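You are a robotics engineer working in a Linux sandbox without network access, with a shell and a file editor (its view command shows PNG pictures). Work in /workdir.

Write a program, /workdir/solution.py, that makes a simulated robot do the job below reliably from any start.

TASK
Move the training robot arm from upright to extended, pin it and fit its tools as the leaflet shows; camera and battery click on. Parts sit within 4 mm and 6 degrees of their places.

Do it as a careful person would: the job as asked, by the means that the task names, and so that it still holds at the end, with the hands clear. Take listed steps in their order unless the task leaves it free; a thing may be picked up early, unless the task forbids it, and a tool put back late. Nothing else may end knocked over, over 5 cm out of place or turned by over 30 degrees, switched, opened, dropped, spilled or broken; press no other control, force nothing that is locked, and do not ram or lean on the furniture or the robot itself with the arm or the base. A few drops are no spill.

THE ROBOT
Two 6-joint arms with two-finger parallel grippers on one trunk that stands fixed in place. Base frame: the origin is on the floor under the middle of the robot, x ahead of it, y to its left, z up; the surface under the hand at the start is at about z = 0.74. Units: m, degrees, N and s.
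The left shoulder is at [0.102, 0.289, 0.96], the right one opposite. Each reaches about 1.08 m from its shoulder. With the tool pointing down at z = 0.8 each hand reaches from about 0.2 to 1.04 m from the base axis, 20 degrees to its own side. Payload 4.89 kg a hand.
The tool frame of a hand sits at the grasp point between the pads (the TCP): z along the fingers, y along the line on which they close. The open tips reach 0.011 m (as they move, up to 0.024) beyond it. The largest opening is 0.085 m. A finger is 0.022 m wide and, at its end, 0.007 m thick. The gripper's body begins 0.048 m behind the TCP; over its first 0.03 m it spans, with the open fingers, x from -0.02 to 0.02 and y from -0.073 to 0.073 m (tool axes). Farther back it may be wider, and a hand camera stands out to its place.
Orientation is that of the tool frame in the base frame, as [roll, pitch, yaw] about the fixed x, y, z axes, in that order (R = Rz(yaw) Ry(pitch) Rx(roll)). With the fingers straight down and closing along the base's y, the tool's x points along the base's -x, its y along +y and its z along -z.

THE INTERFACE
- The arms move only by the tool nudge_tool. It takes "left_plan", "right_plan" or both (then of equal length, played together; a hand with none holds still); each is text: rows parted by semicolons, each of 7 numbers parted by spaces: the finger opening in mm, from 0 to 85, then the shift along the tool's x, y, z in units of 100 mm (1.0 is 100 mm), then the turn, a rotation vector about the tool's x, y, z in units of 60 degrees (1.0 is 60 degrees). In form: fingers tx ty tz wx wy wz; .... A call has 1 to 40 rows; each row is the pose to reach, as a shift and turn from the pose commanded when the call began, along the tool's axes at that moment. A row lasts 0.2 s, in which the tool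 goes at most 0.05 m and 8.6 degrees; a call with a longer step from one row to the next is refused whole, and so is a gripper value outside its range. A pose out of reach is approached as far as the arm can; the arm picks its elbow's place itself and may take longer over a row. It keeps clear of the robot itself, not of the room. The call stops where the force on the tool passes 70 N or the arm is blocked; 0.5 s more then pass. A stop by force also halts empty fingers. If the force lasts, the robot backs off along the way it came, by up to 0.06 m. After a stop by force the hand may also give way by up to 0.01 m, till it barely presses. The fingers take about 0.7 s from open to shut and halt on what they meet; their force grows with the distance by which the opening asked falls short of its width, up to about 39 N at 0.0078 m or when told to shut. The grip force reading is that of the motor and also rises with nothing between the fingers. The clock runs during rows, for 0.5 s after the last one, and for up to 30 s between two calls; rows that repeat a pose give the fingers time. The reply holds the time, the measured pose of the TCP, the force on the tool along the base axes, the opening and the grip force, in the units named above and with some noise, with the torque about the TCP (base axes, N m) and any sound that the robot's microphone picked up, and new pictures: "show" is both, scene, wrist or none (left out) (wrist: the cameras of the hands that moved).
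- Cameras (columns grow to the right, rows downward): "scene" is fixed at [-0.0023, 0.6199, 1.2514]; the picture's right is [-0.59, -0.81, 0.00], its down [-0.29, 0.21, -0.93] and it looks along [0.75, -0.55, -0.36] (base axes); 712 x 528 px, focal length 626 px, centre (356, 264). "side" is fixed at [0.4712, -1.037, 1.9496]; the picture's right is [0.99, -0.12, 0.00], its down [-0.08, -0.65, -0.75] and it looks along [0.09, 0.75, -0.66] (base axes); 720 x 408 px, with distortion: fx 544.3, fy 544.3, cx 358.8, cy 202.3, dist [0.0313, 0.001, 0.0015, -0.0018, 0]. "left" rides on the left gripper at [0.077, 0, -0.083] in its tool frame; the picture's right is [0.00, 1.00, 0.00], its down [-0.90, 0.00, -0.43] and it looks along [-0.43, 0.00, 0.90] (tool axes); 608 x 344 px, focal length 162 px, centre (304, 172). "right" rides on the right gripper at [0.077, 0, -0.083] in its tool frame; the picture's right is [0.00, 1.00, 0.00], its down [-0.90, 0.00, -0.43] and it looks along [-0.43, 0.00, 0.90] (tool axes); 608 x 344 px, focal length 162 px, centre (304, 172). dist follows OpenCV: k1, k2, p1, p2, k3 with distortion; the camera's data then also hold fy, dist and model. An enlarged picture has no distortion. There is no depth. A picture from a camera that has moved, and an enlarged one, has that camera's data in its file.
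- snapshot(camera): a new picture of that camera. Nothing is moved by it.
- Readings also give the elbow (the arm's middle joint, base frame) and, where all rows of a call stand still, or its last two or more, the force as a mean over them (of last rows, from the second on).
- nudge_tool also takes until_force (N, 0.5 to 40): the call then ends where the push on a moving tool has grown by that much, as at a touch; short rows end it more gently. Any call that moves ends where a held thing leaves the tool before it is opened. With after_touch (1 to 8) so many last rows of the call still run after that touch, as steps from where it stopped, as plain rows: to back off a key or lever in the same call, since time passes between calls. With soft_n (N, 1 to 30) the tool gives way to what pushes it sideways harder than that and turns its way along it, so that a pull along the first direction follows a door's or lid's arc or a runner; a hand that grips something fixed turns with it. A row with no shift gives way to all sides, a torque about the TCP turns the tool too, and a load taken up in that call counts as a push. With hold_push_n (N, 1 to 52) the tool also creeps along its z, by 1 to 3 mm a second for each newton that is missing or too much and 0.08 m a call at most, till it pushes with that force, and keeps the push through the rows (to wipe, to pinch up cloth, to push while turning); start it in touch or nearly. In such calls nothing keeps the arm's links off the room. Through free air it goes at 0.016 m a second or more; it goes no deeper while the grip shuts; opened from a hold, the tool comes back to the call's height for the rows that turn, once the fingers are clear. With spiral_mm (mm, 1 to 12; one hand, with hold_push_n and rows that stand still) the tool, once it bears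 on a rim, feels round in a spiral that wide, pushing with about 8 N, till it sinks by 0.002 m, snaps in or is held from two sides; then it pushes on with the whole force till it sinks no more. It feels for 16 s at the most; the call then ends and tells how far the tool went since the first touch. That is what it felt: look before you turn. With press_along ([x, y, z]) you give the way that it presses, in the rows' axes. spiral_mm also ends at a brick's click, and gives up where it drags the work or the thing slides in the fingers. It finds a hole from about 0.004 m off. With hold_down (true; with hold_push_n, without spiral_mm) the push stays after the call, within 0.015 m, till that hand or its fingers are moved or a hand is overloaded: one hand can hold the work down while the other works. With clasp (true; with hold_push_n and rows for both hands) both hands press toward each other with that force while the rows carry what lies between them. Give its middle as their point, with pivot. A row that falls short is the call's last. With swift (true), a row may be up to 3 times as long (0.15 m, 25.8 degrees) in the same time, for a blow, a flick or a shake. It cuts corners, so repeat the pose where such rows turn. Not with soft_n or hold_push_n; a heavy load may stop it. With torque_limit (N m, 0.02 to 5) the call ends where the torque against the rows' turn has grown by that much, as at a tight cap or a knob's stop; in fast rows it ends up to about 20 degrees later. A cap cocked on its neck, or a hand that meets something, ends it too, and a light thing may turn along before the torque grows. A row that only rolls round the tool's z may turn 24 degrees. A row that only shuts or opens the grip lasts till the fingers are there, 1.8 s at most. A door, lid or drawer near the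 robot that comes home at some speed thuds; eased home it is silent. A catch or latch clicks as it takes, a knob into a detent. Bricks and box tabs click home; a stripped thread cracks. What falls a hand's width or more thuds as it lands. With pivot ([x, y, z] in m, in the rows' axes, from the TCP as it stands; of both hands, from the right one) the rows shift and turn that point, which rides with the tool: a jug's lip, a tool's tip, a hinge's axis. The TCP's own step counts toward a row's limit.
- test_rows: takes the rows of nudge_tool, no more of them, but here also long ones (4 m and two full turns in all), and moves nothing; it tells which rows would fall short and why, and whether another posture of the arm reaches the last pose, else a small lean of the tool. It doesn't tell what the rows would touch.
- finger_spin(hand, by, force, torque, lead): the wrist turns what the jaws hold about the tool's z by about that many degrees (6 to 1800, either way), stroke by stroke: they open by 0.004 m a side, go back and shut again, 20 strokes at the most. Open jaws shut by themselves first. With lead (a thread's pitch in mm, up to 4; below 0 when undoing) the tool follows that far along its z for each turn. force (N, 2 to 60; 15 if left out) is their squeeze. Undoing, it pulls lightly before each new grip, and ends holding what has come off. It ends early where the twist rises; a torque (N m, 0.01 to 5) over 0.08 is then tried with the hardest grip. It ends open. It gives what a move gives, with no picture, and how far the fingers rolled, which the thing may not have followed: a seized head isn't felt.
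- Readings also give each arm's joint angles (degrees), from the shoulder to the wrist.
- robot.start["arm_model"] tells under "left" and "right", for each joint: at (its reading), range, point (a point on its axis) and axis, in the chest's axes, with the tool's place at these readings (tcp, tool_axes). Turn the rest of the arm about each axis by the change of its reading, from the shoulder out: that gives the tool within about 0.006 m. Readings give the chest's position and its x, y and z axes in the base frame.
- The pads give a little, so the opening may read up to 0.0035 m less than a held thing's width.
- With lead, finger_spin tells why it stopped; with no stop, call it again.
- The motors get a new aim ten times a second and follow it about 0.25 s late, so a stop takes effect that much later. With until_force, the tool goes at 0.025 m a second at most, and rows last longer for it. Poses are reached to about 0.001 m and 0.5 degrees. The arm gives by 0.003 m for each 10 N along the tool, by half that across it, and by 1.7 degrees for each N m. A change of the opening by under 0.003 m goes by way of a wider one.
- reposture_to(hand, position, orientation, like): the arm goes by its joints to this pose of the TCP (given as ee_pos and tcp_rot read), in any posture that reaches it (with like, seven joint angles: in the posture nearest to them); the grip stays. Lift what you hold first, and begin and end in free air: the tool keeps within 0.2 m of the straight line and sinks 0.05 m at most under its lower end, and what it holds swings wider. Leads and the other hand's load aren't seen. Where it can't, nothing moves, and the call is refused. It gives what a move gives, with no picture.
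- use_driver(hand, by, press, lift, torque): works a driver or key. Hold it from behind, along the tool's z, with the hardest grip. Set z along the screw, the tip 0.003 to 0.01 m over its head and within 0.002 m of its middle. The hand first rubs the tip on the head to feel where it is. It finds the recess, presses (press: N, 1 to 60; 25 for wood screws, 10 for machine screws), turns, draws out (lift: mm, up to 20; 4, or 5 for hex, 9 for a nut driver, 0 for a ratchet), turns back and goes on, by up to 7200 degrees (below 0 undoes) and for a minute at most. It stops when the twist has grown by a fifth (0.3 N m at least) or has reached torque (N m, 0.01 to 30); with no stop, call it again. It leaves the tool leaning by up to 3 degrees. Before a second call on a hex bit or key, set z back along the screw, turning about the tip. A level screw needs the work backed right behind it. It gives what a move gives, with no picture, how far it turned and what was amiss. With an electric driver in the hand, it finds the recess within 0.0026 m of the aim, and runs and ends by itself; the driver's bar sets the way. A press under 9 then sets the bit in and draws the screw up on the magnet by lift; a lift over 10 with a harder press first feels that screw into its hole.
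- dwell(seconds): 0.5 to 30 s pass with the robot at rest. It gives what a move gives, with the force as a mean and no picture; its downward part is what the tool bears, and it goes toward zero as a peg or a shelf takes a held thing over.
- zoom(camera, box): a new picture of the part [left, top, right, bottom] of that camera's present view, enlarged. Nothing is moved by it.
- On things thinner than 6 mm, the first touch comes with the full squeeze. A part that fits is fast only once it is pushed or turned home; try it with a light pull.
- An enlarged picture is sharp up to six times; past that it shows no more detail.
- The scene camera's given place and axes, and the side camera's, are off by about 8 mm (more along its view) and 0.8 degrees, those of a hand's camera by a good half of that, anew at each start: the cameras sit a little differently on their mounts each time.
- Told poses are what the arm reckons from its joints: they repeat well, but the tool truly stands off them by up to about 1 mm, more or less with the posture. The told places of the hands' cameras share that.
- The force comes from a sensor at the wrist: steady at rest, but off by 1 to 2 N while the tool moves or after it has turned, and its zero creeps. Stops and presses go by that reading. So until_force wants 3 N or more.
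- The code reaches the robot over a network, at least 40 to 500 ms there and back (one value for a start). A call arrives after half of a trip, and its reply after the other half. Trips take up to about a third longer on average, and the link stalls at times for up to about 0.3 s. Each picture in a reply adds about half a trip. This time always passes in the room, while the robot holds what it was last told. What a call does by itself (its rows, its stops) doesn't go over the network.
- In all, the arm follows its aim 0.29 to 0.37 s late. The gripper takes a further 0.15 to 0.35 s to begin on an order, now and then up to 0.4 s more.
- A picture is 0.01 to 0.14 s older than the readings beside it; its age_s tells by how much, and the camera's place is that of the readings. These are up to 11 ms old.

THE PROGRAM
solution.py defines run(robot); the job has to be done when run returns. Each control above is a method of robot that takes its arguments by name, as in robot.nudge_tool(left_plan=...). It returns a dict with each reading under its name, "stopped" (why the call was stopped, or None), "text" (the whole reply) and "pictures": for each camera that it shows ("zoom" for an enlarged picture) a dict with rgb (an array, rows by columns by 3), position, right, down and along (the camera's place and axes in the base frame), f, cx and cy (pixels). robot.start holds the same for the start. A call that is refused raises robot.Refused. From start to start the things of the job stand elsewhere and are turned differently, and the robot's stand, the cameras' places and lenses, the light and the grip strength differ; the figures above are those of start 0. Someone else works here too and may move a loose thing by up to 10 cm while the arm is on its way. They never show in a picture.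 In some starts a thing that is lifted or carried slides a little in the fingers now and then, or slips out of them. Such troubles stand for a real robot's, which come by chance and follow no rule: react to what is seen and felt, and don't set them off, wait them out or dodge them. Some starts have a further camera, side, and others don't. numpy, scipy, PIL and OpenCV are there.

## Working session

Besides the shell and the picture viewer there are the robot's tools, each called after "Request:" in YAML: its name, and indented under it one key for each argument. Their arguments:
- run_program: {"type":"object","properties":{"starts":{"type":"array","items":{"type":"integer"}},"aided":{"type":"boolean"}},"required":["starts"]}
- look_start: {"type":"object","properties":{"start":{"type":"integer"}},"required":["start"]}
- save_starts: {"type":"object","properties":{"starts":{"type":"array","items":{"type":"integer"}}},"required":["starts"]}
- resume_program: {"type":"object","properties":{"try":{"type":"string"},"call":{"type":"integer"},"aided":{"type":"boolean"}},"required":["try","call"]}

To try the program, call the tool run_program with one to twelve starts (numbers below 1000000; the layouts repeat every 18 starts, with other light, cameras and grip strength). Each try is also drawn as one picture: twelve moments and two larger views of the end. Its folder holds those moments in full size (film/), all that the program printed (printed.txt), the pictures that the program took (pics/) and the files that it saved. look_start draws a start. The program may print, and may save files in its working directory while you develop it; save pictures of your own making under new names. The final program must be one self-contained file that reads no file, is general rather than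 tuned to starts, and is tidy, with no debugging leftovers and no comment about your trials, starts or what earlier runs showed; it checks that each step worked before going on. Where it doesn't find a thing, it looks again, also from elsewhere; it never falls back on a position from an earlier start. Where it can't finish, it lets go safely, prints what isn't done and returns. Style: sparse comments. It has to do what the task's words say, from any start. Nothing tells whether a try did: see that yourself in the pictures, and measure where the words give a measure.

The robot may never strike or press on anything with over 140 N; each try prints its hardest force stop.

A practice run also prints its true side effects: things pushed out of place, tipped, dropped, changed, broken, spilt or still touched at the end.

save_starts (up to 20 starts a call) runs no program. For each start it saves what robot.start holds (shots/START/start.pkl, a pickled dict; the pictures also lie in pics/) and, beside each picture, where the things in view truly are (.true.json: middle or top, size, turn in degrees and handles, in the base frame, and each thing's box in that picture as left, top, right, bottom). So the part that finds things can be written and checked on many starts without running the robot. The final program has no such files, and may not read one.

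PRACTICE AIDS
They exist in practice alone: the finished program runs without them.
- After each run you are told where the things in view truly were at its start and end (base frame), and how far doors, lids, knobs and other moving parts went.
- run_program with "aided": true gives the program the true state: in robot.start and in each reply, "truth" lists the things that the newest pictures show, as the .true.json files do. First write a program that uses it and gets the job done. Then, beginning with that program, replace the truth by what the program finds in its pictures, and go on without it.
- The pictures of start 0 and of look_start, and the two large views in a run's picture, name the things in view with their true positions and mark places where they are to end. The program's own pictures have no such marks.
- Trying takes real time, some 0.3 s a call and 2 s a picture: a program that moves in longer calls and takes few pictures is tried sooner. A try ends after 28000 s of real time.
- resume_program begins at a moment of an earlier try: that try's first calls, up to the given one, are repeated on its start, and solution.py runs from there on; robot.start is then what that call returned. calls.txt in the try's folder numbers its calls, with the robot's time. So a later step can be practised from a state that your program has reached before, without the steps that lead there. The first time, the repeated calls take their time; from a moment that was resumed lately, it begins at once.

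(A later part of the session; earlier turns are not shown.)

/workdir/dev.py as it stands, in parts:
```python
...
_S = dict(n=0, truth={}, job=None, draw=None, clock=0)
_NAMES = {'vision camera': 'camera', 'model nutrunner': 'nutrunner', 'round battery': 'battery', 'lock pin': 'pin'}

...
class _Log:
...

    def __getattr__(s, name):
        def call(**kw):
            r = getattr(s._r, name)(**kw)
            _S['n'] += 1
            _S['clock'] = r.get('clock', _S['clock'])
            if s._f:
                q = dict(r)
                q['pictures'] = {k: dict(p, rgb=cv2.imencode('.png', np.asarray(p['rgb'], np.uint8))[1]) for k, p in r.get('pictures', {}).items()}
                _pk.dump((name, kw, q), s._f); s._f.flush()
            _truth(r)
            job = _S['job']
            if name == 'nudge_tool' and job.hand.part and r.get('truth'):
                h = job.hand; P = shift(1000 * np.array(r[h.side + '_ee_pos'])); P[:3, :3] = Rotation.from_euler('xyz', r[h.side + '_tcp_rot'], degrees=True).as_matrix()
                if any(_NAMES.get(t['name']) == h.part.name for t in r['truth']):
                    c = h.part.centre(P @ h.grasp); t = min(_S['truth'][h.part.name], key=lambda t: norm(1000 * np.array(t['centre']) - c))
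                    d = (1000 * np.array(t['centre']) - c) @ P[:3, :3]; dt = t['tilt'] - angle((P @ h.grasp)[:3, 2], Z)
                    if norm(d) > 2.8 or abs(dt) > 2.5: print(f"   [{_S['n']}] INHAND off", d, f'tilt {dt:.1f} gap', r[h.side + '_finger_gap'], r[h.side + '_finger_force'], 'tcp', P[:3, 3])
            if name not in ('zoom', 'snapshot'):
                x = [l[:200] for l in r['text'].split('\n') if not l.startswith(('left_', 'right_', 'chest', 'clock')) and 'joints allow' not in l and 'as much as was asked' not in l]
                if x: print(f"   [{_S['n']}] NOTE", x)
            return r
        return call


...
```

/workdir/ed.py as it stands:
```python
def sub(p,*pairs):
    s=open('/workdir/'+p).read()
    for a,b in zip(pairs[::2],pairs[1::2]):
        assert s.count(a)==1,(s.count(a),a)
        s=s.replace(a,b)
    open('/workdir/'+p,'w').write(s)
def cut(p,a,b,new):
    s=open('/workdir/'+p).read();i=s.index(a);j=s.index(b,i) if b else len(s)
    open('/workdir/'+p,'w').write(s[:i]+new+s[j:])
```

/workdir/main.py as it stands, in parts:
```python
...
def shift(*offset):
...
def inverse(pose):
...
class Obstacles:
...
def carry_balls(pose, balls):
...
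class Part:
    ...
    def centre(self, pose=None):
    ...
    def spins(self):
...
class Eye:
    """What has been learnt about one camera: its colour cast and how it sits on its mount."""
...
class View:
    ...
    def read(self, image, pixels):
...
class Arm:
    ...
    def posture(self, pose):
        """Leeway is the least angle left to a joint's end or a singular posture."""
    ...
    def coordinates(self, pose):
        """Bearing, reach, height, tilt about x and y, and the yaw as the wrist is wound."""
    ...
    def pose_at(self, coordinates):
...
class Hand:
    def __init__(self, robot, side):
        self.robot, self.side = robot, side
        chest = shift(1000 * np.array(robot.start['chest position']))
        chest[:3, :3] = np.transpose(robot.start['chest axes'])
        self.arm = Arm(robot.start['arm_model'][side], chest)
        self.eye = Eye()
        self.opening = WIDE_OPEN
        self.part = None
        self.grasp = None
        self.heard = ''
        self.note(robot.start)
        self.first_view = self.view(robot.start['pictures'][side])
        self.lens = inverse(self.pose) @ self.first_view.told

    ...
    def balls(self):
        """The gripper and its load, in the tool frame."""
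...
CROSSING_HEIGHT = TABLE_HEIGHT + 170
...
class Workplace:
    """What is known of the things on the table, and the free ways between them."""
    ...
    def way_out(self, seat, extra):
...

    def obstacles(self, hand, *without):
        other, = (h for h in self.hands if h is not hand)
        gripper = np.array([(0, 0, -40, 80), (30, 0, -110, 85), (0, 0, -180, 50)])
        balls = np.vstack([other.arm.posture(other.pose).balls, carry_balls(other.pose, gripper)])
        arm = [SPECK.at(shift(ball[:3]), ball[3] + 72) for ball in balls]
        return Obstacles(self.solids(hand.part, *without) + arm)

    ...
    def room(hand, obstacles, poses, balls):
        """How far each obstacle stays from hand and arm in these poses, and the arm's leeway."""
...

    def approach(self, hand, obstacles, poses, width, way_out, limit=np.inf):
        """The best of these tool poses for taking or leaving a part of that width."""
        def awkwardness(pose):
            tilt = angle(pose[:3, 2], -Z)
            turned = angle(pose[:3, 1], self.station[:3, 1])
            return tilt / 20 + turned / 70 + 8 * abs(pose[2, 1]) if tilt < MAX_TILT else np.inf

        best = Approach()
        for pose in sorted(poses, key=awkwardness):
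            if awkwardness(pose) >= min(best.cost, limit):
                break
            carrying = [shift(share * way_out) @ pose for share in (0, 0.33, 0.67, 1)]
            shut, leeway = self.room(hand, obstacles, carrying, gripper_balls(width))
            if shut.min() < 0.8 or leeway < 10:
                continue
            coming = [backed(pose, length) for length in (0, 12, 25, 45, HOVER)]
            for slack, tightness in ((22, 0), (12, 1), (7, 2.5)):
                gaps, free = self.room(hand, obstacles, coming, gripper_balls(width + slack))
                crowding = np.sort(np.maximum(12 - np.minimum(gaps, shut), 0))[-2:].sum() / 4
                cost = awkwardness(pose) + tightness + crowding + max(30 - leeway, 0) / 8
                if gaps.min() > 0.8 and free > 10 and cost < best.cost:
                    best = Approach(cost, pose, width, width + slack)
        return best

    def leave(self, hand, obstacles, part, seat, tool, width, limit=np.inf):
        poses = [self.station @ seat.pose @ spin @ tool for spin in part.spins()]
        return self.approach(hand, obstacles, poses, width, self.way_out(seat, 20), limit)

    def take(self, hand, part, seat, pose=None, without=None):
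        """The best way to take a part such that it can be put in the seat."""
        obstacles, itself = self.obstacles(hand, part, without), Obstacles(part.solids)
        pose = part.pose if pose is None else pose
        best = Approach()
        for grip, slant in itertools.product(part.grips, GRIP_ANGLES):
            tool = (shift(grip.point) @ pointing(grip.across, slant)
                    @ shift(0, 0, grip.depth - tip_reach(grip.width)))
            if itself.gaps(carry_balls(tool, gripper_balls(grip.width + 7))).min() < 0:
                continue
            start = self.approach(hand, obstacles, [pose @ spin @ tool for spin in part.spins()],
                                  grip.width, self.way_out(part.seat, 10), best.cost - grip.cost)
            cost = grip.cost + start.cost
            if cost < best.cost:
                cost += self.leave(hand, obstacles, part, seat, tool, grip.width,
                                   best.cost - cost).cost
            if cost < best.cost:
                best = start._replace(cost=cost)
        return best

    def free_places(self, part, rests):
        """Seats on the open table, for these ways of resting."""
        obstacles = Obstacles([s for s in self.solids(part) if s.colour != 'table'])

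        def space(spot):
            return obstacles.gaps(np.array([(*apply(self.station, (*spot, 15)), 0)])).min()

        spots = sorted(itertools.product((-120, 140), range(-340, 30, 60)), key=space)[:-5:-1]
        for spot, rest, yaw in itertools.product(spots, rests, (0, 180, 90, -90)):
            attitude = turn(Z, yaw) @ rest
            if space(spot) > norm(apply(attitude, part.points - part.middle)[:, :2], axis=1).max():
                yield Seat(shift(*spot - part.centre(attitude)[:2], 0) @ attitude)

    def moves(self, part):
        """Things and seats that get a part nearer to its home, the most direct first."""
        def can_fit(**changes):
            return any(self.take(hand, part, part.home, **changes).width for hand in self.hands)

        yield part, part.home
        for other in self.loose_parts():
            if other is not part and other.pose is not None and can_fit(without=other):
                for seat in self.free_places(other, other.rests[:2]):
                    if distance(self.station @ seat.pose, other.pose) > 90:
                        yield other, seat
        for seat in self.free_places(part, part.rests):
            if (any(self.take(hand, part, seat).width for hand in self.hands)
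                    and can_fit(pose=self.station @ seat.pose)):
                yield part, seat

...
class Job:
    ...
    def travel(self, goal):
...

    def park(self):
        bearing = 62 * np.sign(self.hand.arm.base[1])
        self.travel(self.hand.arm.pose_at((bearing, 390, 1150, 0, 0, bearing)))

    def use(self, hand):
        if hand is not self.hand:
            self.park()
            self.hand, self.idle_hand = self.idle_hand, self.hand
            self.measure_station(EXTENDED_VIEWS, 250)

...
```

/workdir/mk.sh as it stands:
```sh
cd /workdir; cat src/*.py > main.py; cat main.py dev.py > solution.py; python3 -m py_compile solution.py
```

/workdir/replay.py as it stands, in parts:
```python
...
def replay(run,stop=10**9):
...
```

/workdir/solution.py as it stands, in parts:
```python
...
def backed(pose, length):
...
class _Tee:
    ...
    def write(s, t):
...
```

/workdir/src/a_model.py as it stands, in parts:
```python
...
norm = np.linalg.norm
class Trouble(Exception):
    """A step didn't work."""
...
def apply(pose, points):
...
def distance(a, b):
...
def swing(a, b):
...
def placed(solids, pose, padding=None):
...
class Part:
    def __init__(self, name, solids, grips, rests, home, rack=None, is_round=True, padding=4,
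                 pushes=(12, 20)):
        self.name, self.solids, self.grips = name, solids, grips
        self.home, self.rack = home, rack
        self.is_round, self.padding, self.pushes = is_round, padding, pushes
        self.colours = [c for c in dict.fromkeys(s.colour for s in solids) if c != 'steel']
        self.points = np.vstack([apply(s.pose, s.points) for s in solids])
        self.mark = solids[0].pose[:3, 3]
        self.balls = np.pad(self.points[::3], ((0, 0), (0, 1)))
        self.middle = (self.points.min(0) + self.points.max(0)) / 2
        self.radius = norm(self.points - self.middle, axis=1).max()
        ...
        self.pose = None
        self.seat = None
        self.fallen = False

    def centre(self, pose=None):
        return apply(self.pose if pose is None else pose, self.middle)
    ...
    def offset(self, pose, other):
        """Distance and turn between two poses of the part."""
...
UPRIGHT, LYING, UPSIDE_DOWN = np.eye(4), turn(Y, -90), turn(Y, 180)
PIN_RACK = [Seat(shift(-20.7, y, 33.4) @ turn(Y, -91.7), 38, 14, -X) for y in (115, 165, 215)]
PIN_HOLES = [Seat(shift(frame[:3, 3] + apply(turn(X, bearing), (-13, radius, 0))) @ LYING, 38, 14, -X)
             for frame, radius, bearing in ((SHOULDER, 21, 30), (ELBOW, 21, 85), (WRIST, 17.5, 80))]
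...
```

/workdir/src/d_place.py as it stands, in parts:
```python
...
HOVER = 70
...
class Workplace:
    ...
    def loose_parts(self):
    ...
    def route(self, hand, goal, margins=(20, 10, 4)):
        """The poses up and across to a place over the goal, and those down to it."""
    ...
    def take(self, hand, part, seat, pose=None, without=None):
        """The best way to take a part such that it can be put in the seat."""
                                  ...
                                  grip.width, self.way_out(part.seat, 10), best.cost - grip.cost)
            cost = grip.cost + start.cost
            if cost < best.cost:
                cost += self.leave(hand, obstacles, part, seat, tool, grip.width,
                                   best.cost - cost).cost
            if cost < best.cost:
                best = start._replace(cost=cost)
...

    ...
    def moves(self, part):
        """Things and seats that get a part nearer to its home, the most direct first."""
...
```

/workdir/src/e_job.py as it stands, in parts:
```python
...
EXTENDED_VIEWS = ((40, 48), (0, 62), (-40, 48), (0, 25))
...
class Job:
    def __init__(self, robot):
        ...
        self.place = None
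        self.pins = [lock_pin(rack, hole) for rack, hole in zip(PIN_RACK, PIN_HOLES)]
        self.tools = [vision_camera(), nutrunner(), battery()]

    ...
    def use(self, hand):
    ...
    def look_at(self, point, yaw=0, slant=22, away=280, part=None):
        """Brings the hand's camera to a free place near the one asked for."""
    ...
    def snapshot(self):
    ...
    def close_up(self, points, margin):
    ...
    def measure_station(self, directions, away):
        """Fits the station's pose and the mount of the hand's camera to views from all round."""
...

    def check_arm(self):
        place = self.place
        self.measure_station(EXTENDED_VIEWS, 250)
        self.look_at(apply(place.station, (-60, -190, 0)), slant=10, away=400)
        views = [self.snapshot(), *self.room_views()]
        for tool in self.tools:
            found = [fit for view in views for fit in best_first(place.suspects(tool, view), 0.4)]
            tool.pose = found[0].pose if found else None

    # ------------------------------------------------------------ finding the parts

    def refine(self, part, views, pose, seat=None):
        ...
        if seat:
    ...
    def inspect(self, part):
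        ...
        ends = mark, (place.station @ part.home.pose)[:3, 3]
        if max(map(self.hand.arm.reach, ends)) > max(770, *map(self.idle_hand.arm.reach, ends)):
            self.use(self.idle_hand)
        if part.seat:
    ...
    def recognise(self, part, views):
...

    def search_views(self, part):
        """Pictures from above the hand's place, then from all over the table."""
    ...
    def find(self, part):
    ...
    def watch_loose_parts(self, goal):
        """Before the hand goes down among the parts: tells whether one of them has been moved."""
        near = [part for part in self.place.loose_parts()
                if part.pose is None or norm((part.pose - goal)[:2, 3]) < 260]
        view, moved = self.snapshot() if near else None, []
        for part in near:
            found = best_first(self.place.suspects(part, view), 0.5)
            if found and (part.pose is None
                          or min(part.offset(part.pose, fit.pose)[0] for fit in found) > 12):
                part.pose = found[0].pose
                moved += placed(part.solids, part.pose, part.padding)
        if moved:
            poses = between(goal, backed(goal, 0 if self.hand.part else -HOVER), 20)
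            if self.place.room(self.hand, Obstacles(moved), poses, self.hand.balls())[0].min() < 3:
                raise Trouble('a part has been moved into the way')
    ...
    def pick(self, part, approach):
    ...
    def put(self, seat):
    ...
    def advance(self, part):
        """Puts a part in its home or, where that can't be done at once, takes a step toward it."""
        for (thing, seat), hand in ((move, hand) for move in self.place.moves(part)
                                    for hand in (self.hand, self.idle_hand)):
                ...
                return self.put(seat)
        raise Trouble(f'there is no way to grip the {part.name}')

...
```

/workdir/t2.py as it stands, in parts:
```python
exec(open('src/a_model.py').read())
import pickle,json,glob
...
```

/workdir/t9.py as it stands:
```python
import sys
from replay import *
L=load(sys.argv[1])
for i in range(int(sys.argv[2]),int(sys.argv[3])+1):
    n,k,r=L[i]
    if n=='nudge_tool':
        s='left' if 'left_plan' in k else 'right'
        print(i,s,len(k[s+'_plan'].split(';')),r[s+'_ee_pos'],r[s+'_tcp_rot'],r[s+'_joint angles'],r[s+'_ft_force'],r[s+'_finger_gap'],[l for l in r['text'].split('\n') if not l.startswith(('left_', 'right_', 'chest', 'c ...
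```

```bash
cd /workdir && python3 - <<'EOF'
from ed import *
cut('src/e_job.py',"    def check_arm(","    # ------------------------------------------------------------ finding",'''    def check_arm(self):
        self.measure_station(EXTENDED_VIEWS, 250)
        for x in (-60, 130):
            missing = [tool for tool in self.tools if tool.pose is None]
            if missing:
                self.look_at(apply(self.place.station, (x, -170, 0)), slant=15, away=400)
                view = self.snapshot()
                for tool in missing:
                    self.confirm(tool, self.place.suspects(tool, view))

''')
cut('src/e_job.py',"        near = [part for part in self.place.loose_parts()","        if moved:",'''        near = [part for part in self.place.loose_parts()
                if part.pose is None or norm((part.pose - goal)[:2, 3]) < 260]
        view, moved = self.snapshot() if near else None, []
        for part in near:
            before, suspects = part.pose, self.place.suspects(part, view)
            if before is not None:
                suspects = [fit for fit in suspects if part.offset(before, fit.pose)[0] < 140]
                if any(part.offset(before, fit.pose)[0] < 15 for fit in suspects):
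                    continue
            if self.confirm(part, suspects) and (before is None or distance(before, part.pose) > 15):
                moved += placed(part.solids, part.pose, part.padding)
''')
sub('src/e_job.py',"    def search_views(",'''    def confirm(self, part, suspects):
        return any(self.recognise(part, [self.close_up(apply(fit.pose, part.points), 25)])
                   for fit in suspects[:4])

    def search_views(''',
"zip(PIN_RACK, PIN_HOLES)","zip(PIN_RACK, PIN_HOLES)",
"""        if max(map(self.hand.arm.reach, ends)) > max(770, *map(self.idle_hand.arm.reach, ends)):
""","""        comfortable = 930 if part.seat is part.home else 770
        if max(map(self.hand.arm.reach, ends)) > max(comfortable, *map(self.idle_hand.arm.reach, ends)):
""")
cut('src/e_job.py',"        for (thing, seat), hand in (","        raise Trouble(f'there is no way to grip",'''        place, hands = self.place, [self.hand, self.idle_hand]
        if len(part.tried) % 3 == 2:
            hands.reverse()
        for (thing, seat), hand in ((move, hand) for move in place.moves(part) for hand in hands):
            approach = place.take(hand, thing, seat)
            if approach.width and (hand is not self.hand or thing is not part):
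                self.use(hand)
                self.find(thing)
                approach = place.take(self.hand, thing, seat)
            if approach.width and place.route(self.hand, backed(approach.pose, HOVER)):
                thing.tried.append(approach.pose)
                self.pick(thing, approach)
                return self.put(seat)
''')
sub('src/a_model.py',"for y in (115, 165, 215)]\nPIN_HOLES","for y in (215, 165, 115)]\nPIN_HOLES","        self.fallen = False\n","        self.fallen = False\n        self.tried = []\n")
sub('src/d_place.py',"""            cost = grip.cost + start.cost
            if cost < best.cost:
""","""            cost = grip.cost + start.cost
            if cost < best.cost:
                cost += 3 * sum(distance(start.pose, old) + swing(start.pose, old) < 12
                                for old in part.tried)
""")
# dev: injected drops
sub('dev.py',"""        def call(**kw):
            r = getattr(s._r, name)(**kw)
""","""        def call(**kw):
            r = s._drop(name, kw) or getattr(s._r, name)(**kw)
""","""    def __getattr__(s, name):
""","""    def _drop(s, name, kw):
        job = _S['job']
        if not (s._f and DROPS and name == 'nudge_tool' and job.hand.part and len(kw) == 1): return None
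        (key, plan), = kw.items()
        rows, part = plan.split('; '), job.hand.part
        if len(rows) < 9 or _S.get(id(part), 0) >= 1 or _rng.random() > DROPS.get(part.name, 0): return None
        _S[id(part)] = 1
        k = _rng.integers(2, len(rows) - 2)
        rows = rows[:k] + ['85 ' + r.split(' ', 1)[1] for r in rows[k:k + 2] + [rows[k + 1]] * 2]
        s._r.nudge_tool(**{key: '; '.join(rows)})
        r = s._r.nudge_tool(**{key: '0 0 0 0 0 0 0; 0 0 0 0 0 0 0; 0 0 0 0 0 0 0'})
        print(f"DROP {part.name} at", r[job.hand.side + '_ee_pos'])
        return r

    def __getattr__(s, name):
""","_NAMES = {","DROPS = {}\n_rng = np.random.default_rng()\n_NAMES = {")
EOF
sh mk.sh
```

```text
(no output)
```

Request:
run_program:
  starts: [12,15,17]
  aided: true

```text
start 12: the program ran to its end; ended at 604 s after 259 calls; force stops 0; side effects: none; picture: runs/016_start12/film.png
truly, at the start (base frame, m): lock pin middle [0.647, 0.265, 0.774], turned -90.0 degrees; lock pin middle [0.647, 0.215, 0.774], turned -90.0 degrees; lock pin middle [0.647, 0.165, 0.774], turned -90.0 degrees; model nutrunner middle [0.482, -0.185, 0.816], turned 152.0 degrees; round battery middle [0.575, -0.234, 0.755], turned -59.0 degrees; vision camera middle [0.721, 0.155, 0.754], turned -114.0 degrees; wrist ring middle [0.66, 0.058, 1.095], turned to -0.0 degrees (shut 0.0, open 75.0); forearm middle [0.688, 0.051, 1.024], turned to -0.0 degrees (shut 0.0, open 55.0); upper arm middle [0.66, 0.05, 0.895], turned to -0.0 degrees (shut 0.0, open 50.0)
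truly, at the end (base frame, m): lock pin middle [0.655, 0.068, 0.835], turned -90.0 degrees; lock pin middle [0.655, -0.056, 0.936], turned -90.0 degrees; lock pin middle [0.655, -0.18, 0.898], turned -90.0 degrees; model nutrunner middle [0.66, -0.235, 0.877], turned 149.0 degrees; round battery middle [0.66, -0.235, 0.961], turned -60.0 degrees; vision camera middle [0.688, -0.127, 0.937], turned -90.0 degrees
truly, parts that move: wrist ring turns from 0 (shut) to 75 (open) degrees: -0 at the start, -0 to 75 on the way, 75 at the end; forearm turns from 0 (shut) to 55 (open) degrees: -0 at the start, -0 to 55 on the way, 55 at the end; upper arm turns from 0 (shut) to 50 (open) degrees: -0 at the start, -0 to 50 on the way, 50 at the end
[257] The arm is extended and pinned, and its tools are fitted.

start 15: the program ran to its end; ended at 1086 s after 396 calls; force stops 0; side effects: none; picture: runs/016_start15/film.png
truly, at the start (base frame, m): lock pin middle [0.447, 0.265, 0.774], turned -90.0 degrees; lock pin middle [0.447, 0.215, 0.774], turned -90.0 degrees; lock pin middle [0.447, 0.165, 0.774], turned -90.0 degrees; model nutrunner middle [0.348, -0.023, 0.816], turned 63.0 degrees; round battery middle [0.276, 0.018, 0.755], turned -110.0 degrees; vision camera middle [0.301, -0.23, 0.754], turned -11.0 degrees; forearm middle [0.488, 0.051, 1.024], turned to -0.0 degrees (shut 0.0, open 55.0); leaflet middle [0.684, 0.332, 0.873], turned -106.0 degrees; wrist ring middle [0.46, 0.058, 1.095], turned to -0.0 degrees (shut 0.0, open 75.0); upper arm middle [0.46, 0.05, 0.895], turned to -0.0 degrees (shut 0.0, open 50.0)
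truly, at the end (base frame, m): lock pin middle [0.455, 0.068, 0.835], turned -90.0 degrees; lock pin middle [0.455, -0.056, 0.936], turned -90.0 degrees; lock pin middle [0.455, -0.18, 0.898], turned -90.0 degrees; model nutrunner middle [0.46, -0.235, 0.877], turned 71.0 degrees; round battery middle [0.46, -0.235, 0.961], turned -117.0 degrees; vision camera middle [0.488, -0.127, 0.937], turned -90.0 degrees
truly, parts that move: forearm turns from 0 (shut) to 55 (open) degrees: -0 at the start, -0 to 55 on the way, 55 at the end; wrist ring turns from 0 (shut) to 75 (open) degrees: -0 at the start, -0 to 75 on the way, 75 at the end; upper arm turns from 0 (shut) to 50 (open) degrees: -0 at the start, -0 to 50 on the way, 50 at the end
[153] Trying again: the left arm has no free way.
[187] Trying again: the left arm has no free way.
[221] Trying again: the left arm has no free way.
[395] The arm is extended and pinned, and its tools are fitted.

start 17: the program ran to its end; ended at 425 s after 210 calls; force stops 0; side effects: none; picture: runs/016_start17/film.png
truly, at the start (base frame, m): lock pin middle [0.747, 0.565, 0.774], turned -90.0 degrees; lock pin middle [0.747, 0.515, 0.774], turned -90.0 degrees; lock pin middle [0.747, 0.465, 0.774], turned -90.0 degrees; model nutrunner middle [0.659, 0.183, 0.816], turned -14.0 degrees; round battery middle [0.572, 0.018, 0.755], turned 121.0 degrees; vision camera middle [0.576, 0.572, 0.754], turned -178.0 degrees; wrist ring middle [0.76, 0.358, 1.095], turned to -0.0 degrees (shut 0.0, open 75.0); forearm middle [0.788, 0.351, 1.024], turned to -0.0 degrees (shut 0.0, open 55.0); upper arm middle [0.76, 0.35, 0.895], turned to -0.0 degrees (shut 0.0, open 50.0)
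truly, at the end (base frame, m): lock pin middle [0.755, 0.368, 0.835], turned -90.0 degrees; lock pin middle [0.755, 0.244, 0.936], turned -90.0 degrees; lock pin middle [0.755, 0.12, 0.898], turned -90.0 degrees; model nutrunner middle [0.76, 0.065, 0.877], turned -16.0 degrees; round battery middle [0.76, 0.065, 0.961], turned 119.0 degrees; vision camera middle [0.788, 0.173, 0.937], turned -91.0 degrees
truly, parts that move: wrist ring turns from 0 (shut) to 75 (open) degrees: -0 at the start, -0 to 75 on the way, 75 at the end; forearm turns from 0 (shut) to 55 (open) degrees: -0 at the start, -0 to 55 on the way, 55 at the end; upper arm turns from 0 (shut) to 50 (open) degrees: -0 at the start, -0 to 50 on the way, 50 at the end
[208] The arm is extended and pinned, and its tools are fitted.
```

```bash
cd /workdir && cp main.py main_016.py; grep -E " use |survey|==|Trying|take .* width [1-9]" runs/016_start15/log.txt | grep -v " fit survey"| cut -c1-110 | uniq -w 30 | sed -n 7,40p;  grep -E "take .* width [1-9]|press_in" runs/016_start12/log.txt | cut -c1-110 | uniq -w 30 | sed -n 7,9p; cat > t10.py <<'EOF'
import io,contextlib
from replay import *
import replay as R
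old=Workplace.route
def route(s,hand,goal,*a):
    r=old(s,hand,goal,*a)
    if r is None and not a and R._S['n']>=150:
        ob=s.obstacles(hand);n=len(ob.half)
        for p in (hand.pose,goal):
            g,l=s.room(hand,ob,[p],hand.balls());print(R._S['n'],hand.side,hand.arm.coordinates(p),[(int(i-n),round(g[i])) for i in np.argsort(g)[:3]],round(l),file=sys.stderr)
    return r
Workplace.route=route
with contextlib.redirect_stdout(io.StringIO()): job=replay('016_start15',153)
EOF
python3 t10.py
```

```text
== [50] t=130.4 pin the shoulder
   [60] use left (4.6s)
   [62] take left pin width 18 cost 8.4 open 30 coords [-23.2 394.4 787.2  -0.   -1.6   0.1] (0.3s)
== [84] t=225.7 pin the elbow
   [86] take left pin width 18 cost 6.9 open 40 coords [-29.5 416.5 793.2  -0.   -1.6   0.1] (0.3s)
== [107] t=273.5 pin the wrist
   [109] take left pin width 18 cost 6.1 open 40 coords [-35.2 443.2 787.2  -0.   -1.6   0.1] (0.3s)
== [132] t=327.6 fit the camera
   [143] take left camera width 26 cost 3.7 open 48 coords [-70.1 689.5 776.9  -0.   -0.  -11.4] (0.1s)
   [143] take left nutrunner width 30 cost 1.5 open 52 coords [-57.2 524.7 879.4  -0.6 -15.   -2.5] (0.2s)
   [143] use left (0.0s)
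   [145] take left nutrunner width 30 cost 1.6 open 52 coords [-57.4 526.3 879.    1.5 -14.9   5.8] (0.2s)
Trying again: the left arm has no free way.
== [153] t=382.4 fit the camera
   [173] take left camera width 26 cost 3.7 open 48 coords [-70.1 689.7 776.8  -0.   -0.  -11.4] (0.1s)
   [173] take left nutrunner width 30 cost 1.5 open 52 coords [-59.6 545.7 879.   -0.2 -15.   -0.1] (0.2s)
   [173] use left (0.0s)
   [179] take left nutrunner width 30 cost 1.5 open 52 coords [-59.6 545.3 879.    0.5 -14.9   2.1] (0.2s)
Trying again: the left arm has no free way.
== [187] t=499.2 fit the camera
   [207] take left camera width 26 cost 3.7 open 48 coords [-70.  689.7 777.   -0.   -0.  -11.3] (0.1s)
   [207] take left nutrunner width 30 cost 2.6 open 52 coords [-58.9 548.3 879.1  -3.4  14.6  15. ] (0.3s)
   [207] use left (0.0s)
   [213] take left nutrunner width 30 cost 2.5 open 52 coords [-58.9 547.2 879.   -3.   14.8  11.7] (0.3s)
Trying again: the left arm has no free way.
== [221] t=615.3 fit the camera
   [241] take left camera width 26 cost 3.7 open 48 coords [-70.1 689.6 776.9  -0.   -0.  -11.3] (0.1s)
   [241] take left nutrunner width 30 cost 2.6 open 52 coords [-59.  549.3 879.5   3.7  14.4 -14.8] (0.3s)
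   [241] use left (0.0s)
   [247] take left nutrunner width 30 cost 3.0 open 52 coords [-59.9 543.1 877.6  -1.7 -29.9  -3.3] (0.4s)
   [276] take left camera width 26 cost 3.7 open 48 coords [-70.1 689.8 776.9  -0.   -0.  -11.5] (0.1s)
   [276] take left nutrunner width 30 cost 1.5 open 52 coords [-53.  889.2 879.1  -0.  -15.    0.1] (0.2s)
   [276] use left (0.0s)
   [286] use right (2.4s)
   [174] take left camera width 26 cost 6.8 open 38 coords [ -21.4  712.3  775.9    0.    -0.  -114.4] (0.2s)
   [190] press_in camera True left [-0.1  0.7  0.5] snap (0.0s)
   [208] take right nutrunner width 30 cost 0.0 open 52 coords [ 29.2 483.2 879.7  -0.   -0.    1.7] (0.0s)153 left [-57.3 525.4 889.4   0.7 -15.    2.8] [(-63, 10), (-62, 53), (-23, 55)] 44
153 left [-52.9 890.  899.4   0.  -14.9  -0. ] [(-63, 20), (-62, 64), (-35, 64)] 41
153 left [-57.3 525.4 889.4   0.7 -15.    2.8] [(-63, 10), (-62, 53), (-23, 55)] 44
153 left [-52.9 890.  899.4   0.  -14.9  -0. ] [(-63, 20), (-62, 64), (-35, 64)] 41
153 left [-57.3 525.4 889.4   0.7 -15.    2.8] [(-63, 10), (-62, 53), (-23, 55)] 44
153 left [-52.9 890.  899.4   0.  -14.9  -0. ] [(-63, 20), (-62, 64), (-35, 64)] 41
153 left [-57.3 525.4 889.4   0.7 -15.    2.8] [(-63, 10), (-62, 53), (-23, 55)] 44
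153 left [-52.9 890.  899.4   0.  -14.9  -0. ] [(-63, 20), (-62, 64), (-35, 64)] 41
153 left [-57.3 525.4 889.4   0.7 -15.    2.8] [(-63, 10), (-62, 53), (-23, 55)] 44
153 left [-52.9 890.  899.4   0.  -14.9  -0. ] [(-63, 20), (-62, 64), (-35, 64)] 41
```

```bash
cd /workdir && python3 - <<'EOF'
from ed import *
sub('src/c_motion.py',"""        self.eye = Eye()
""","""        bearing = 62 * np.sign(self.arm.base[1])
        self.parked = self.arm.pose_at((bearing, 390, 1150, 0, 0, bearing))
        self.eye = Eye()
""")
cut('src/e_job.py',"    def park(","    def use(","")
s=open('/workdir/src/e_job.py').read().replace("self.park()","self.travel(self.hand.parked)");open('/workdir/src/e_job.py','w').write(s)
sub('src/d_place.py',"def obstacles(self, hand, *without):","def obstacles(self, hand, *without, other_parked=False):",
"        balls = np.vstack([other.arm.posture(other.pose).balls, carry_balls(other.pose, gripper)])",
"        pose = other.parked if other_parked else other.pose\n        balls = np.vstack([other.arm.posture(pose).balls, carry_balls(pose, gripper)])",
"        obstacles, itself = self.obstacles(hand, part, without), Obstacles(part.solids)\n",
"        obstacles = self.obstacles(hand, part, without, other_parked=True)\n        itself = Obstacles(part.solids)\n",
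"def approach(self, hand, obstacles, poses, width, way_out, limit=np.inf):","def approach(self, hand, obstacles, part, place, tool, width, way_out, limit):",
'"""The best of these tool poses for taking or leaving a part of that width."""','"""The best way to take or leave a part at a place; tool is the hand\'s pose on it."""',
"""        for pose in sorted(poses, key=awkwardness):
""","""        lifted = shift(max(CROSSING_HEIGHT - apply(place, part.points)[:, 2].min(), 0) * Z)
        for pose in sorted((place @ spin @ tool for spin in part.spins()), key=awkwardness):
""",
"if shut.min() < 0.8 or leeway < 10:","if shut.min() < 0.8 or min(leeway, hand.arm.posture(lifted @ pose).leeway) < 10:",
"""        poses = [self.station @ seat.pose @ spin @ tool for spin in part.spins()]
        return self.approach(hand, obstacles, poses, width, self.way_out(seat, 20), limit)
""","""        return self.approach(hand, obstacles, part, self.station @ seat.pose, tool, width,
                             self.way_out(seat, 20), limit)
""",
"""            start = self.approach(hand, obstacles, [pose @ spin @ tool for spin in part.spins()],
                                  grip.width, self.way_out""","""            start = self.approach(hand, obstacles, part, pose, tool, grip.width,
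                                  self.way_out""",
"""        spots = sorted(itertools.product((-120, 140), range(-340, 30, 60)), key=space)[:-5:-1]
""","""        here = apply(inverse(self.station), part.centre())[:2]
        spots = sorted(itertools.product((-135, 155), range(-340, 90, 60)),
                       key=lambda spot: norm(spot - here) / 10 - min(space(spot), 84))[:4]
""",
"""        for other in self.loose_parts():
            if other is not part and other.pose""","""        for other in [] if can_fit() else self.loose_parts():
            if other is not part and other.pose""")
EOF
sh mk.sh; sed -i "s/^DROPS = {}/DROPS = dict(pin=.15, camera=.6, nutrunner=.6, battery=.6)/" solution.py; cp main.py main_017.py
```

```text
(no output)
```

Request:
run_program:
  starts: [0,1,3,4,10,15]
  aided: true

```text
start 0: the program ran to its end; ended at 945 s after 400 calls; force stops 0; side effects: none; picture: runs/017_start0/film.png
truly, at the start (base frame, m): lock pin middle [0.697, 0.415, 0.774], turned -90.0 degrees; lock pin middle [0.697, 0.365, 0.774], turned -90.0 degrees; lock pin middle [0.697, 0.315, 0.774], turned -90.0 degrees; model nutrunner middle [0.602, -0.105, 0.816], turned -94.0 degrees; round battery middle [0.617, -0.036, 0.755], turned -22.0 degrees; vision camera middle [0.577, 0.131, 0.754], turned 169.0 degrees; wrist ring middle [0.71, 0.208, 1.095], turned to -0.0 degrees (shut 0.0, open 75.0); forearm middle [0.738, 0.201, 1.024], turned to -0.0 degrees (shut 0.0, open 55.0); upper arm middle [0.71, 0.2, 0.895], turned to -0.0 degrees (shut 0.0, open 50.0)
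truly, at the end (base frame, m): lock pin middle [0.705, 0.218, 0.835], turned -90.0 degrees; lock pin middle [0.705, 0.094, 0.936], turned -90.0 degrees; lock pin middle [0.705, -0.03, 0.898], turned -90.0 degrees; model nutrunner middle [0.669, -0.092, 0.826], turned -92.0 degrees; round battery middle [0.617, -0.036, 0.755], turned -22.0 degrees; vision camera middle [0.738, 0.023, 0.937], turned -91.0 degrees; wrist ring middle [0.71, -0.041, 0.881], turned to 74.8 degrees (shut 0.0, open 75.0); forearm middle [0.738, 0.035, 0.901], turned to 55.0 degrees (shut 0.0, open 55.0); upper arm middle [0.71, 0.146, 0.87], turned to 50.0 degrees (shut 0.0, open 50.0); small clip box middle [1.015, -0.4, 0.764], turned -90.0 degrees
truly, parts that move: wrist ring turns from 0 (shut) to 75 (open) degrees: -0 at the start, -0 to 75 on the way, 74.8 at the end; forearm turns from 0 (shut) to 55 (open) degrees: -0 at the start, -0 to 55 on the way, 55 at the end; upper arm turns from 0 (shut) to 50 (open) degrees: -0 at the start, -0 to 50 on the way, 50 at the end
[143] DROP camera at
[144] Trying again: the camera slipped out of the fingers.
[218] DROP nutrunner at
[219] Trying again: the nutrunner slipped out of the fingers.
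[398] Trying again: the left arm has no free way.
[398] Trying again: the left arm has no free way.
[398] Trying again: the left arm has no free way.
[398] Trying again: the left arm has no free way.
[398] Trying again: the left arm has no free way.
[398] Trying again: the left arm has no free way.
[398] Stopped: the left arm has no free way. Not done:
[398] Trying again: the left arm has no free way.
[398] The hands aren't clear: the left arm has no free way.

start 1: the program ran to its end; ended at 1075 s after 479 calls; force stops 0; side effects: ta pack on the floor; picture: runs/017_start1/film.png
truly, at the start (base frame, m): lock pin middle [0.547, 0.365, 0.774], turned -90.0 degrees; lock pin middle [0.547, 0.315, 0.774], turned -90.0 degrees; lock pin middle [0.547, 0.265, 0.774], turned -90.0 degrees; model nutrunner middle [0.646, -0.342, 0.816], turned -164.0 degrees; round battery middle [0.398, 0.1, 0.755], turned -146.0 degrees; vision camera middle [0.46, -0.03, 0.754], turned 52.0 degrees; forearm middle [0.588, 0.151, 1.024], turned to -0.0 degrees (shut 0.0, open 55.0); wrist ring middle [0.56, 0.158, 1.095], turned to -0.0 degrees (shut 0.0, open 75.0); upper arm middle [0.56, 0.15, 0.895], turned to -0.0 degrees (shut 0.0, open 50.0)
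truly, at the end (base frame, m): lock pin middle [0.555, 0.168, 0.835], turned -90.0 degrees; lock pin middle [0.555, 0.044, 0.936], turned -90.0 degrees; lock pin middle [0.555, -0.08, 0.898], turned -90.0 degrees; model nutrunner middle [0.56, -0.135, 0.877], turned -145.0 degrees; round battery middle [-0.183, 0.267, 0.015], turned 34.0 degrees; vision camera middle [0.588, -0.027, 0.937], turned -90.0 degrees; forearm middle [0.588, -0.015, 0.901], turned to 55.0 degrees (shut 0.0, open 55.0); wrist ring middle [0.56, -0.091, 0.881], turned to 75.0 degrees (shut 0.0, open 75.0); upper arm middle [0.56, 0.096, 0.87], turned to 50.0 degrees (shut 0.0, open 50.0); leaflet middle [0.874, 0.401, 0.873], turned -99.0 degrees
truly, parts that move: forearm turns from 0 (shut) to 55 (open) degrees: -0 at the start, -0 to 55 on the way, 55 at the end; wrist ring turns from 0 (shut) to 75 (open) degrees: -0 at the start, -0 to 75 on the way, 75 at the end; upper arm turns from 0 (shut) to 50 (open) degrees: -0 at the start, -0 to 50 on the way, 50 at the end
[176] DROP nutrunner at
[177] Trying again: the nutrunner slipped out of the fingers.
[291] DROP battery at
[292] Trying again: the battery slipped out of the fingers.
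[477] Trying again: the right arm has no free way.
[477] Trying again: the right arm has no free way.
[477] Trying again: the right arm has no free way.
[477] Trying again: the right arm has no free way.
[477] Trying again: the right arm has no free way.
[477] Trying again: the right arm has no free way.
[477] Stopped: the right arm has no free way. Not done:
[477] Trying again: the right arm has no free way.
[477] The hands aren't clear: the right arm has no free way.

start 3: the program ran to its end; ended at 1040 s after 774 calls; force stops 0; side effects: ta pin on the floor; picture: runs/017_start3/film.png
truly, at the start (base frame, m): lock pin middle [0.497, 0.165, 0.774], turned -90.0 degrees; lock pin middle [0.497, 0.115, 0.774], turned -90.0 degrees; lock pin middle [0.497, 0.065, 0.774], turned -90.0 degrees; model nutrunner middle [0.439, -0.203, 0.816], turned -65.0 degrees; round battery middle [0.35, -0.417, 0.755], turned 103.0 degrees; vision camera middle [0.308, -0.357, 0.754], turned -106.0 degrees; wrist ring middle [0.51, -0.042, 1.095], turned to -0.0 degrees (shut 0.0, open 75.0); forearm middle [0.538, -0.049, 1.024], turned to -0.0 degrees (shut 0.0, open 55.0); upper arm middle [0.51, -0.05, 0.895], turned to -0.0 degrees (shut 0.0, open 50.0); leaflet middle [0.732, 0.261, 0.873], turned -96.0 degrees
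truly, at the end (base frame, m): lock pin middle [0.505, -0.032, 0.835], turned -90.0 degrees; lock pin middle [0.505, -0.156, 0.936], turned -90.0 degrees; lock pin middle [-0.435, -0.417, 0.009], turned -158.0 degrees; model nutrunner middle [0.439, -0.203, 0.816], turned -65.0 degrees; round battery middle [0.35, -0.417, 0.755], turned 103.0 degrees; vision camera middle [0.308, -0.357, 0.754], turned -106.0 degrees
truly, parts that move: wrist ring turns from 0 (shut) to 75 (open) degrees: -0 at the start, -0 to 75 on the way, 75 at the end; forearm turns from 0 (shut) to 55 (open) degrees: -0 at the start, -0 to 55 on the way, 55 at the end; upper arm turns from 0 (shut) to 50 (open) degrees: -0 at the start, -0 to 50 on the way, 50 at the end
[109] DROP pin at
[110] Trying again: the pin slipped out of the fingers.
[203] Trying again: the pin wasn't found.
[302] Trying again: the pin wasn't found.
[393] Trying again: the pin wasn't found.
[491] Trying again: the pin wasn't found.
[582] Trying again: the pin wasn't found.
[680] Trying again: the pin wasn't found.
[771] Stopped: the pin wasn't found. Not done:

start 4: the program ran to its end; ended at 602 s after 268 calls; force stops 0; side effects: none; picture: runs/017_start4/film.png
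truly, at the start (base frame, m): lock pin middle [0.857, -0.27, 0.774], turned -135.0 degrees; lock pin middle [0.822, -0.305, 0.774], turned -135.0 degrees; lock pin middle [0.786, -0.341, 0.774], turned -135.0 degrees; model nutrunner middle [0.39, -0.738, 0.816], turned 66.0 degrees; round battery middle [0.666, -0.253, 0.755], turned 154.0 degrees; vision camera middle [0.51, -0.484, 0.754], turned 85.0 degrees; wrist ring middle [0.72, -0.425, 1.095], turned to -0.0 degrees (shut 0.0, open 75.0); forearm middle [0.735, -0.45, 1.024], turned to -0.0 degrees (shut 0.0, open 55.0); upper arm middle [0.714, -0.431, 0.895], turned to -0.0 degrees (shut 0.0, open 50.0)
truly, at the end (base frame, m): lock pin middle [0.723, -0.415, 0.835], turned -135.0 degrees; lock pin middle [0.636, -0.502, 0.936], turned -135.0 degrees; lock pin middle [0.548, -0.59, 0.898], turned -135.0 degrees; model nutrunner middle [0.513, -0.632, 0.877], turned 68.0 degrees; round battery middle [0.513, -0.632, 0.961], turned 150.0 degrees; vision camera middle [0.609, -0.576, 0.937], turned -135.0 degrees; wrist ring middle [0.544, -0.602, 0.881], turned to 75.0 degrees (shut 0.0, open 75.0)
truly, parts that move: wrist ring turns from 0 (shut) to 75 (open) degrees: -0 at the start, -0 to 75 on the way, 75 at the end; forearm turns from 0 (shut) to 55 (open) degrees: -0 at the start, -0 to 55 on the way, 55 at the end; upper arm turns from 0 (shut) to 50 (open) degrees: -0 at the start, -0 to 50 on the way, 50 at the end
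[144] DROP camera at
[145] Trying again: the camera slipped out of the fingers.
[266] The arm is extended and pinned, and its tools are fitted.

start 10: the program ran to its end; ended at 958 s after 445 calls; force stops 0; side effects: ta runner on the floor; picture: runs/017_start10/film.png
truly, at the start (base frame, m): lock pin middle [0.647, 0.665, 0.774], turned -90.0 degrees; lock pin middle [0.647, 0.615, 0.774], turned -90.0 degrees; lock pin middle [0.647, 0.565, 0.774], turned -90.0 degrees; model nutrunner middle [0.536, 0.291, 0.816], turned 132.0 degrees; round battery middle [0.658, -0.051, 0.755], turned -98.0 degrees; vision camera middle [0.536, 0.601, 0.754], turned -134.0 degrees; wrist ring middle [0.66, 0.458, 1.095], turned to -0.0 degrees (shut 0.0, open 75.0); forearm middle [0.688, 0.451, 1.024], turned to -0.0 degrees (shut 0.0, open 55.0); upper arm middle [0.66, 0.45, 0.895], turned to -0.0 degrees (shut 0.0, open 50.0)
truly, at the end (base frame, m): lock pin middle [0.655, 0.468, 0.835], turned -90.0 degrees; lock pin middle [0.655, 0.344, 0.936], turned -91.0 degrees; lock pin middle [0.655, 0.22, 0.898], turned -90.0 degrees; round battery middle [0.658, -0.051, 0.755], turned -98.0 degrees; vision camera middle [0.688, 0.273, 0.938], turned -90.0 degrees; wrist ring middle [0.66, 0.209, 0.881], turned to 75.0 degrees (shut 0.0, open 75.0); small clip box middle [0.965, -0.15, 0.764], turned -90.0 degrees; forearm middle [0.688, 0.285, 0.901], turned to 55.0 degrees (shut 0.0, open 55.0); small clip bin middle [0.983, -0.15, 0.777], turned -91.0 degrees
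truly, parts that move: wrist ring turns from 0 (shut) to 75 (open) degrees: -0 at the start, -0 to 75 on the way, 75 at the end; forearm turns from 0 (shut) to 55 (open) degrees: -0 at the start, -0 to 55 on the way, 55 at the end; upper arm turns from 0 (shut) to 50 (open) degrees: -0 at the start, -0 to 50 on the way, 50 at the end
[144] DROP camera at
[145] Trying again: the camera slipped out of the fingers.
[163] DROP nutrunner at
[164] Trying again: the nutrunner slipped out of the fingers.
[255] Trying again: the nutrunner wasn't found.
[351] Trying again: the nutrunner wasn't found.
[443] Trying again: the right arm has no free way.
[443] Trying again: the right arm has no free way.
[443] Trying again: the right arm has no free way.
[443] Trying again: the right arm has no free way.
[443] Stopped: the right arm has no free way. Not done:
[443] Trying again: the right arm has no free way.
[443] The hands aren't clear: the right arm has no free way.

start 15: the program ran to its end; ended at 2084 s after 1001 calls; force stops 0; side effects: none; picture: runs/017_start15/film.png
truly, at the start (base frame, m): lock pin middle [0.447, 0.265, 0.774], turned -90.0 degrees; lock pin middle [0.447, 0.215, 0.774], turned -90.0 degrees; lock pin middle [0.447, 0.165, 0.774], turned -90.0 degrees; model nutrunner middle [0.348, -0.023, 0.816], turned 63.0 degrees; round battery middle [0.276, 0.018, 0.755], turned -110.0 degrees; vision camera middle [0.301, -0.23, 0.754], turned -11.0 degrees; forearm middle [0.488, 0.051, 1.024], turned to -0.0 degrees (shut 0.0, open 55.0); leaflet middle [0.684, 0.332, 0.873], turned -106.0 degrees; wrist ring middle [0.46, 0.058, 1.095], turned to -0.0 degrees (shut 0.0, open 75.0); upper arm middle [0.46, 0.05, 0.895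], turned to -0.0 degrees (shut 0.0, open 50.0)
truly, at the end (base frame, m): lock pin middle [0.455, 0.068, 0.835], turned -90.0 degrees; lock pin middle [0.455, -0.056, 0.936], turned -90.0 degrees; lock pin middle [0.455, -0.18, 0.898], turned -90.0 degrees; model nutrunner middle [0.759, -0.485, 0.755], turned 75.0 degrees; round battery middle [0.276, 0.018, 0.755], turned -110.0 degrees; vision camera middle [0.488, -0.127, 0.937], turned -91.0 degrees; leaflet middle [0.684, 0.332, 0.873], turned -106.0 degrees; upper arm middle [0.46, -0.004, 0.87], turned to 50.0 degrees (shut 0.0, open 50.0)
truly, parts that move: forearm turns from 0 (shut) to 55 (open) degrees: -0 at the start, -0 to 55 on the way, 55 at the end; wrist ring turns from 0 (shut) to 75 (open) degrees: -0 at the start, -0 to 75 on the way, 75 at the end; upper arm turns from 0 (shut) to 50 (open) degrees: -0 at the start, -0 to 50 on the way, 50 at the end
[192] DROP nutrunner at
[193] Trying again: the nutrunner slipped out of the fingers.
[300] Trying again: the nutrunner wasn't found.
[439] Trying again: the nutrunner wasn't found.
[538] Trying again: the nutrunner wasn't found.
[636] Trying again: the nutrunner wasn't found.
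[767] Trying again: the nutrunner wasn't found.
[901] Trying again: the nutrunner wasn't found.
[1000] Stopped: the nutrunner wasn't found. Not done:
[1000] Trying again: the right arm has no free way.
[1000] The hands aren't clear: the right arm has no free way.
```

```bash
cd /workdir; python3 sm.py 017_start0 30 | cut -c1-140 | uniq -s 10; python3 sm.py 017_start1 16 | cut -c1-140 | uniq -s 10 | head -17; for r in 0:398 1:477 10:443 15:1000; do python3 t9.py 017_start${r%:*}/ $((${r#*:}-6)) ${r#*:} 2>&1 | tail -1 | cut -c1-200; done
```

```text
## 017_start0 calls 398 clock 944.2 cpu 111 home 366.8 0.1 266.7 217.6 0.2 125.8
   [133] recognise camera True views 3 seat False err [ 0.2 -0.1 0.5] yaw 168.5/169.0 tilt 0.0/0 from home [266.7 101.4]
   >> DROP camera at [0.6388, 0.0937, 1.0292]
   [144] INHAND off [ -6.4 -0.8 248.9] tilt 24.8 gap 0.0 28.0 tcp [ 638.8 93.7 1029.2]
   >> Trying again: the camera slipped out of the fingers.
   [156] recognise camera False views 3 seat False (1.5s)
   [162] recognise camera False views 3 seat False (1.4s)
   [167] recognise camera False views 1 seat False (0.7s)
   [172] recognise camera False views 1 seat False (0.8s)
   [174] recognise camera True views 3 seat False err [0.4 0.3 0.3] yaw -176.5/-176.0 tilt 25.0/25 from home [217.6 89.2
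   >> DROP nutrunner at [0.6718, -0.0907, 1.0495]
   [219] INHAND off [ 1.5 -2.2 159.9] tilt 8.7 gap 0.0 31.5 tcp [ 671.8 -90.7 1049.5]
   >> Trying again: the nutrunner slipped out of the fingers.
   [231] recognise nutrunner False views 3 seat False (1.5s)
   [237] recognise nutrunner False views 3 seat False (0.3s)
   [247] recognise nutrunner False views 3 seat False (0.2s)
   [279] recognise nutrunner False views 1 seat False (0.7s)
   [280] recognise nutrunner False views 1 seat False (0.8s)
   [281] recognise nutrunner False views 1 seat False (1.0s)
   [285] recognise nutrunner False views 3 seat False (1.5s)
   [290] recognise nutrunner False views 1 seat False (0.6s)
   [291] recognise nutrunner False views 1 seat False (0.7s)
   [292] recognise nutrunner False views 1 seat False (0.9s)
   [296] recognise nutrunner False views 3 seat False (1.3s)
   [306] recognise nutrunner False views 3 seat False (0.2s)
   [327] recognise nutrunner False views 3 seat False (0.1s)
   [347] recognise nutrunner False views 3 seat False (0.2s)
   [353] recognise nutrunner False views 3 seat False (0.6s)
## 017_start1 calls 477 clock 1074.6 cpu 110 home 149.3 148.7 205. 205. 0.9 351.9
   [133] recognise camera True views 3 seat False err [-0.9 1.3 -0.1] yaw 52.3/52.0 tilt 0.0/0 from home [223.4 142.3] (
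   >> DROP nutrunner at [0.5847, -0.1737, 1.0494]
   [177] INHAND off [-25.3 -30.8 231.2] tilt 89.6 gap 0.0 15.3 tcp [ 584.7 -173.7 1049.4]
   >> Trying again: the nutrunner slipped out of the fingers.
   [189] recognise nutrunner True views 3 seat False err [-0.5 -0. -1.2] yaw 69.3/-106.0 tilt 89.9/90 from home [150.3 
   [194] recognise nutrunner False views 1 seat False (0.6s)
   [199] recognise nutrunner True views 3 seat False err [-0.9 0. -0.1] yaw 172.6/-106.0 tilt 90.0/90 from home [149.3 
   [208] fit aim q=0.64 d=[-0.6 0.1 -0. ][-0. -0. -0.2] nutrunner at [ 47.3 -35
   [228] recognise nutrunner True views 3 seat False err [ 0.1 0.7 -1.1] yaw -168.7/180.0 tilt 89.6/90 from home [205. 
   [258] recognise nutrunner True views 3 seat False err [ 0.3 0.9 -1.4] yaw -152.1/180.0 tilt 89.6/90 from home [205. 
   >> DROP battery at [0.5143, -0.0405, 1.0078]
   [292] INHAND off [451.5 446.4 964.8] tilt 46.9 gap 0.0 20.8 tcp [ 514.3 -40.5 1007.8]
   [292] NOTE ['heard: thud']
   >> Trying again: the battery slipped out of the fingers.
   [293] TRUTH battery moved by [-192. -100. -7.] to [-0.131, 0.302, 0.015] tilt 90 tc
## 017_start10 calls 443 clock 956.3 cpu 145 home 0.6 366.9 0.3 405.4 1.2 186.8
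IndexError: list index out of range
IndexError: list index out of range
IndexError: list index out of range
IndexError: list index out of range
```

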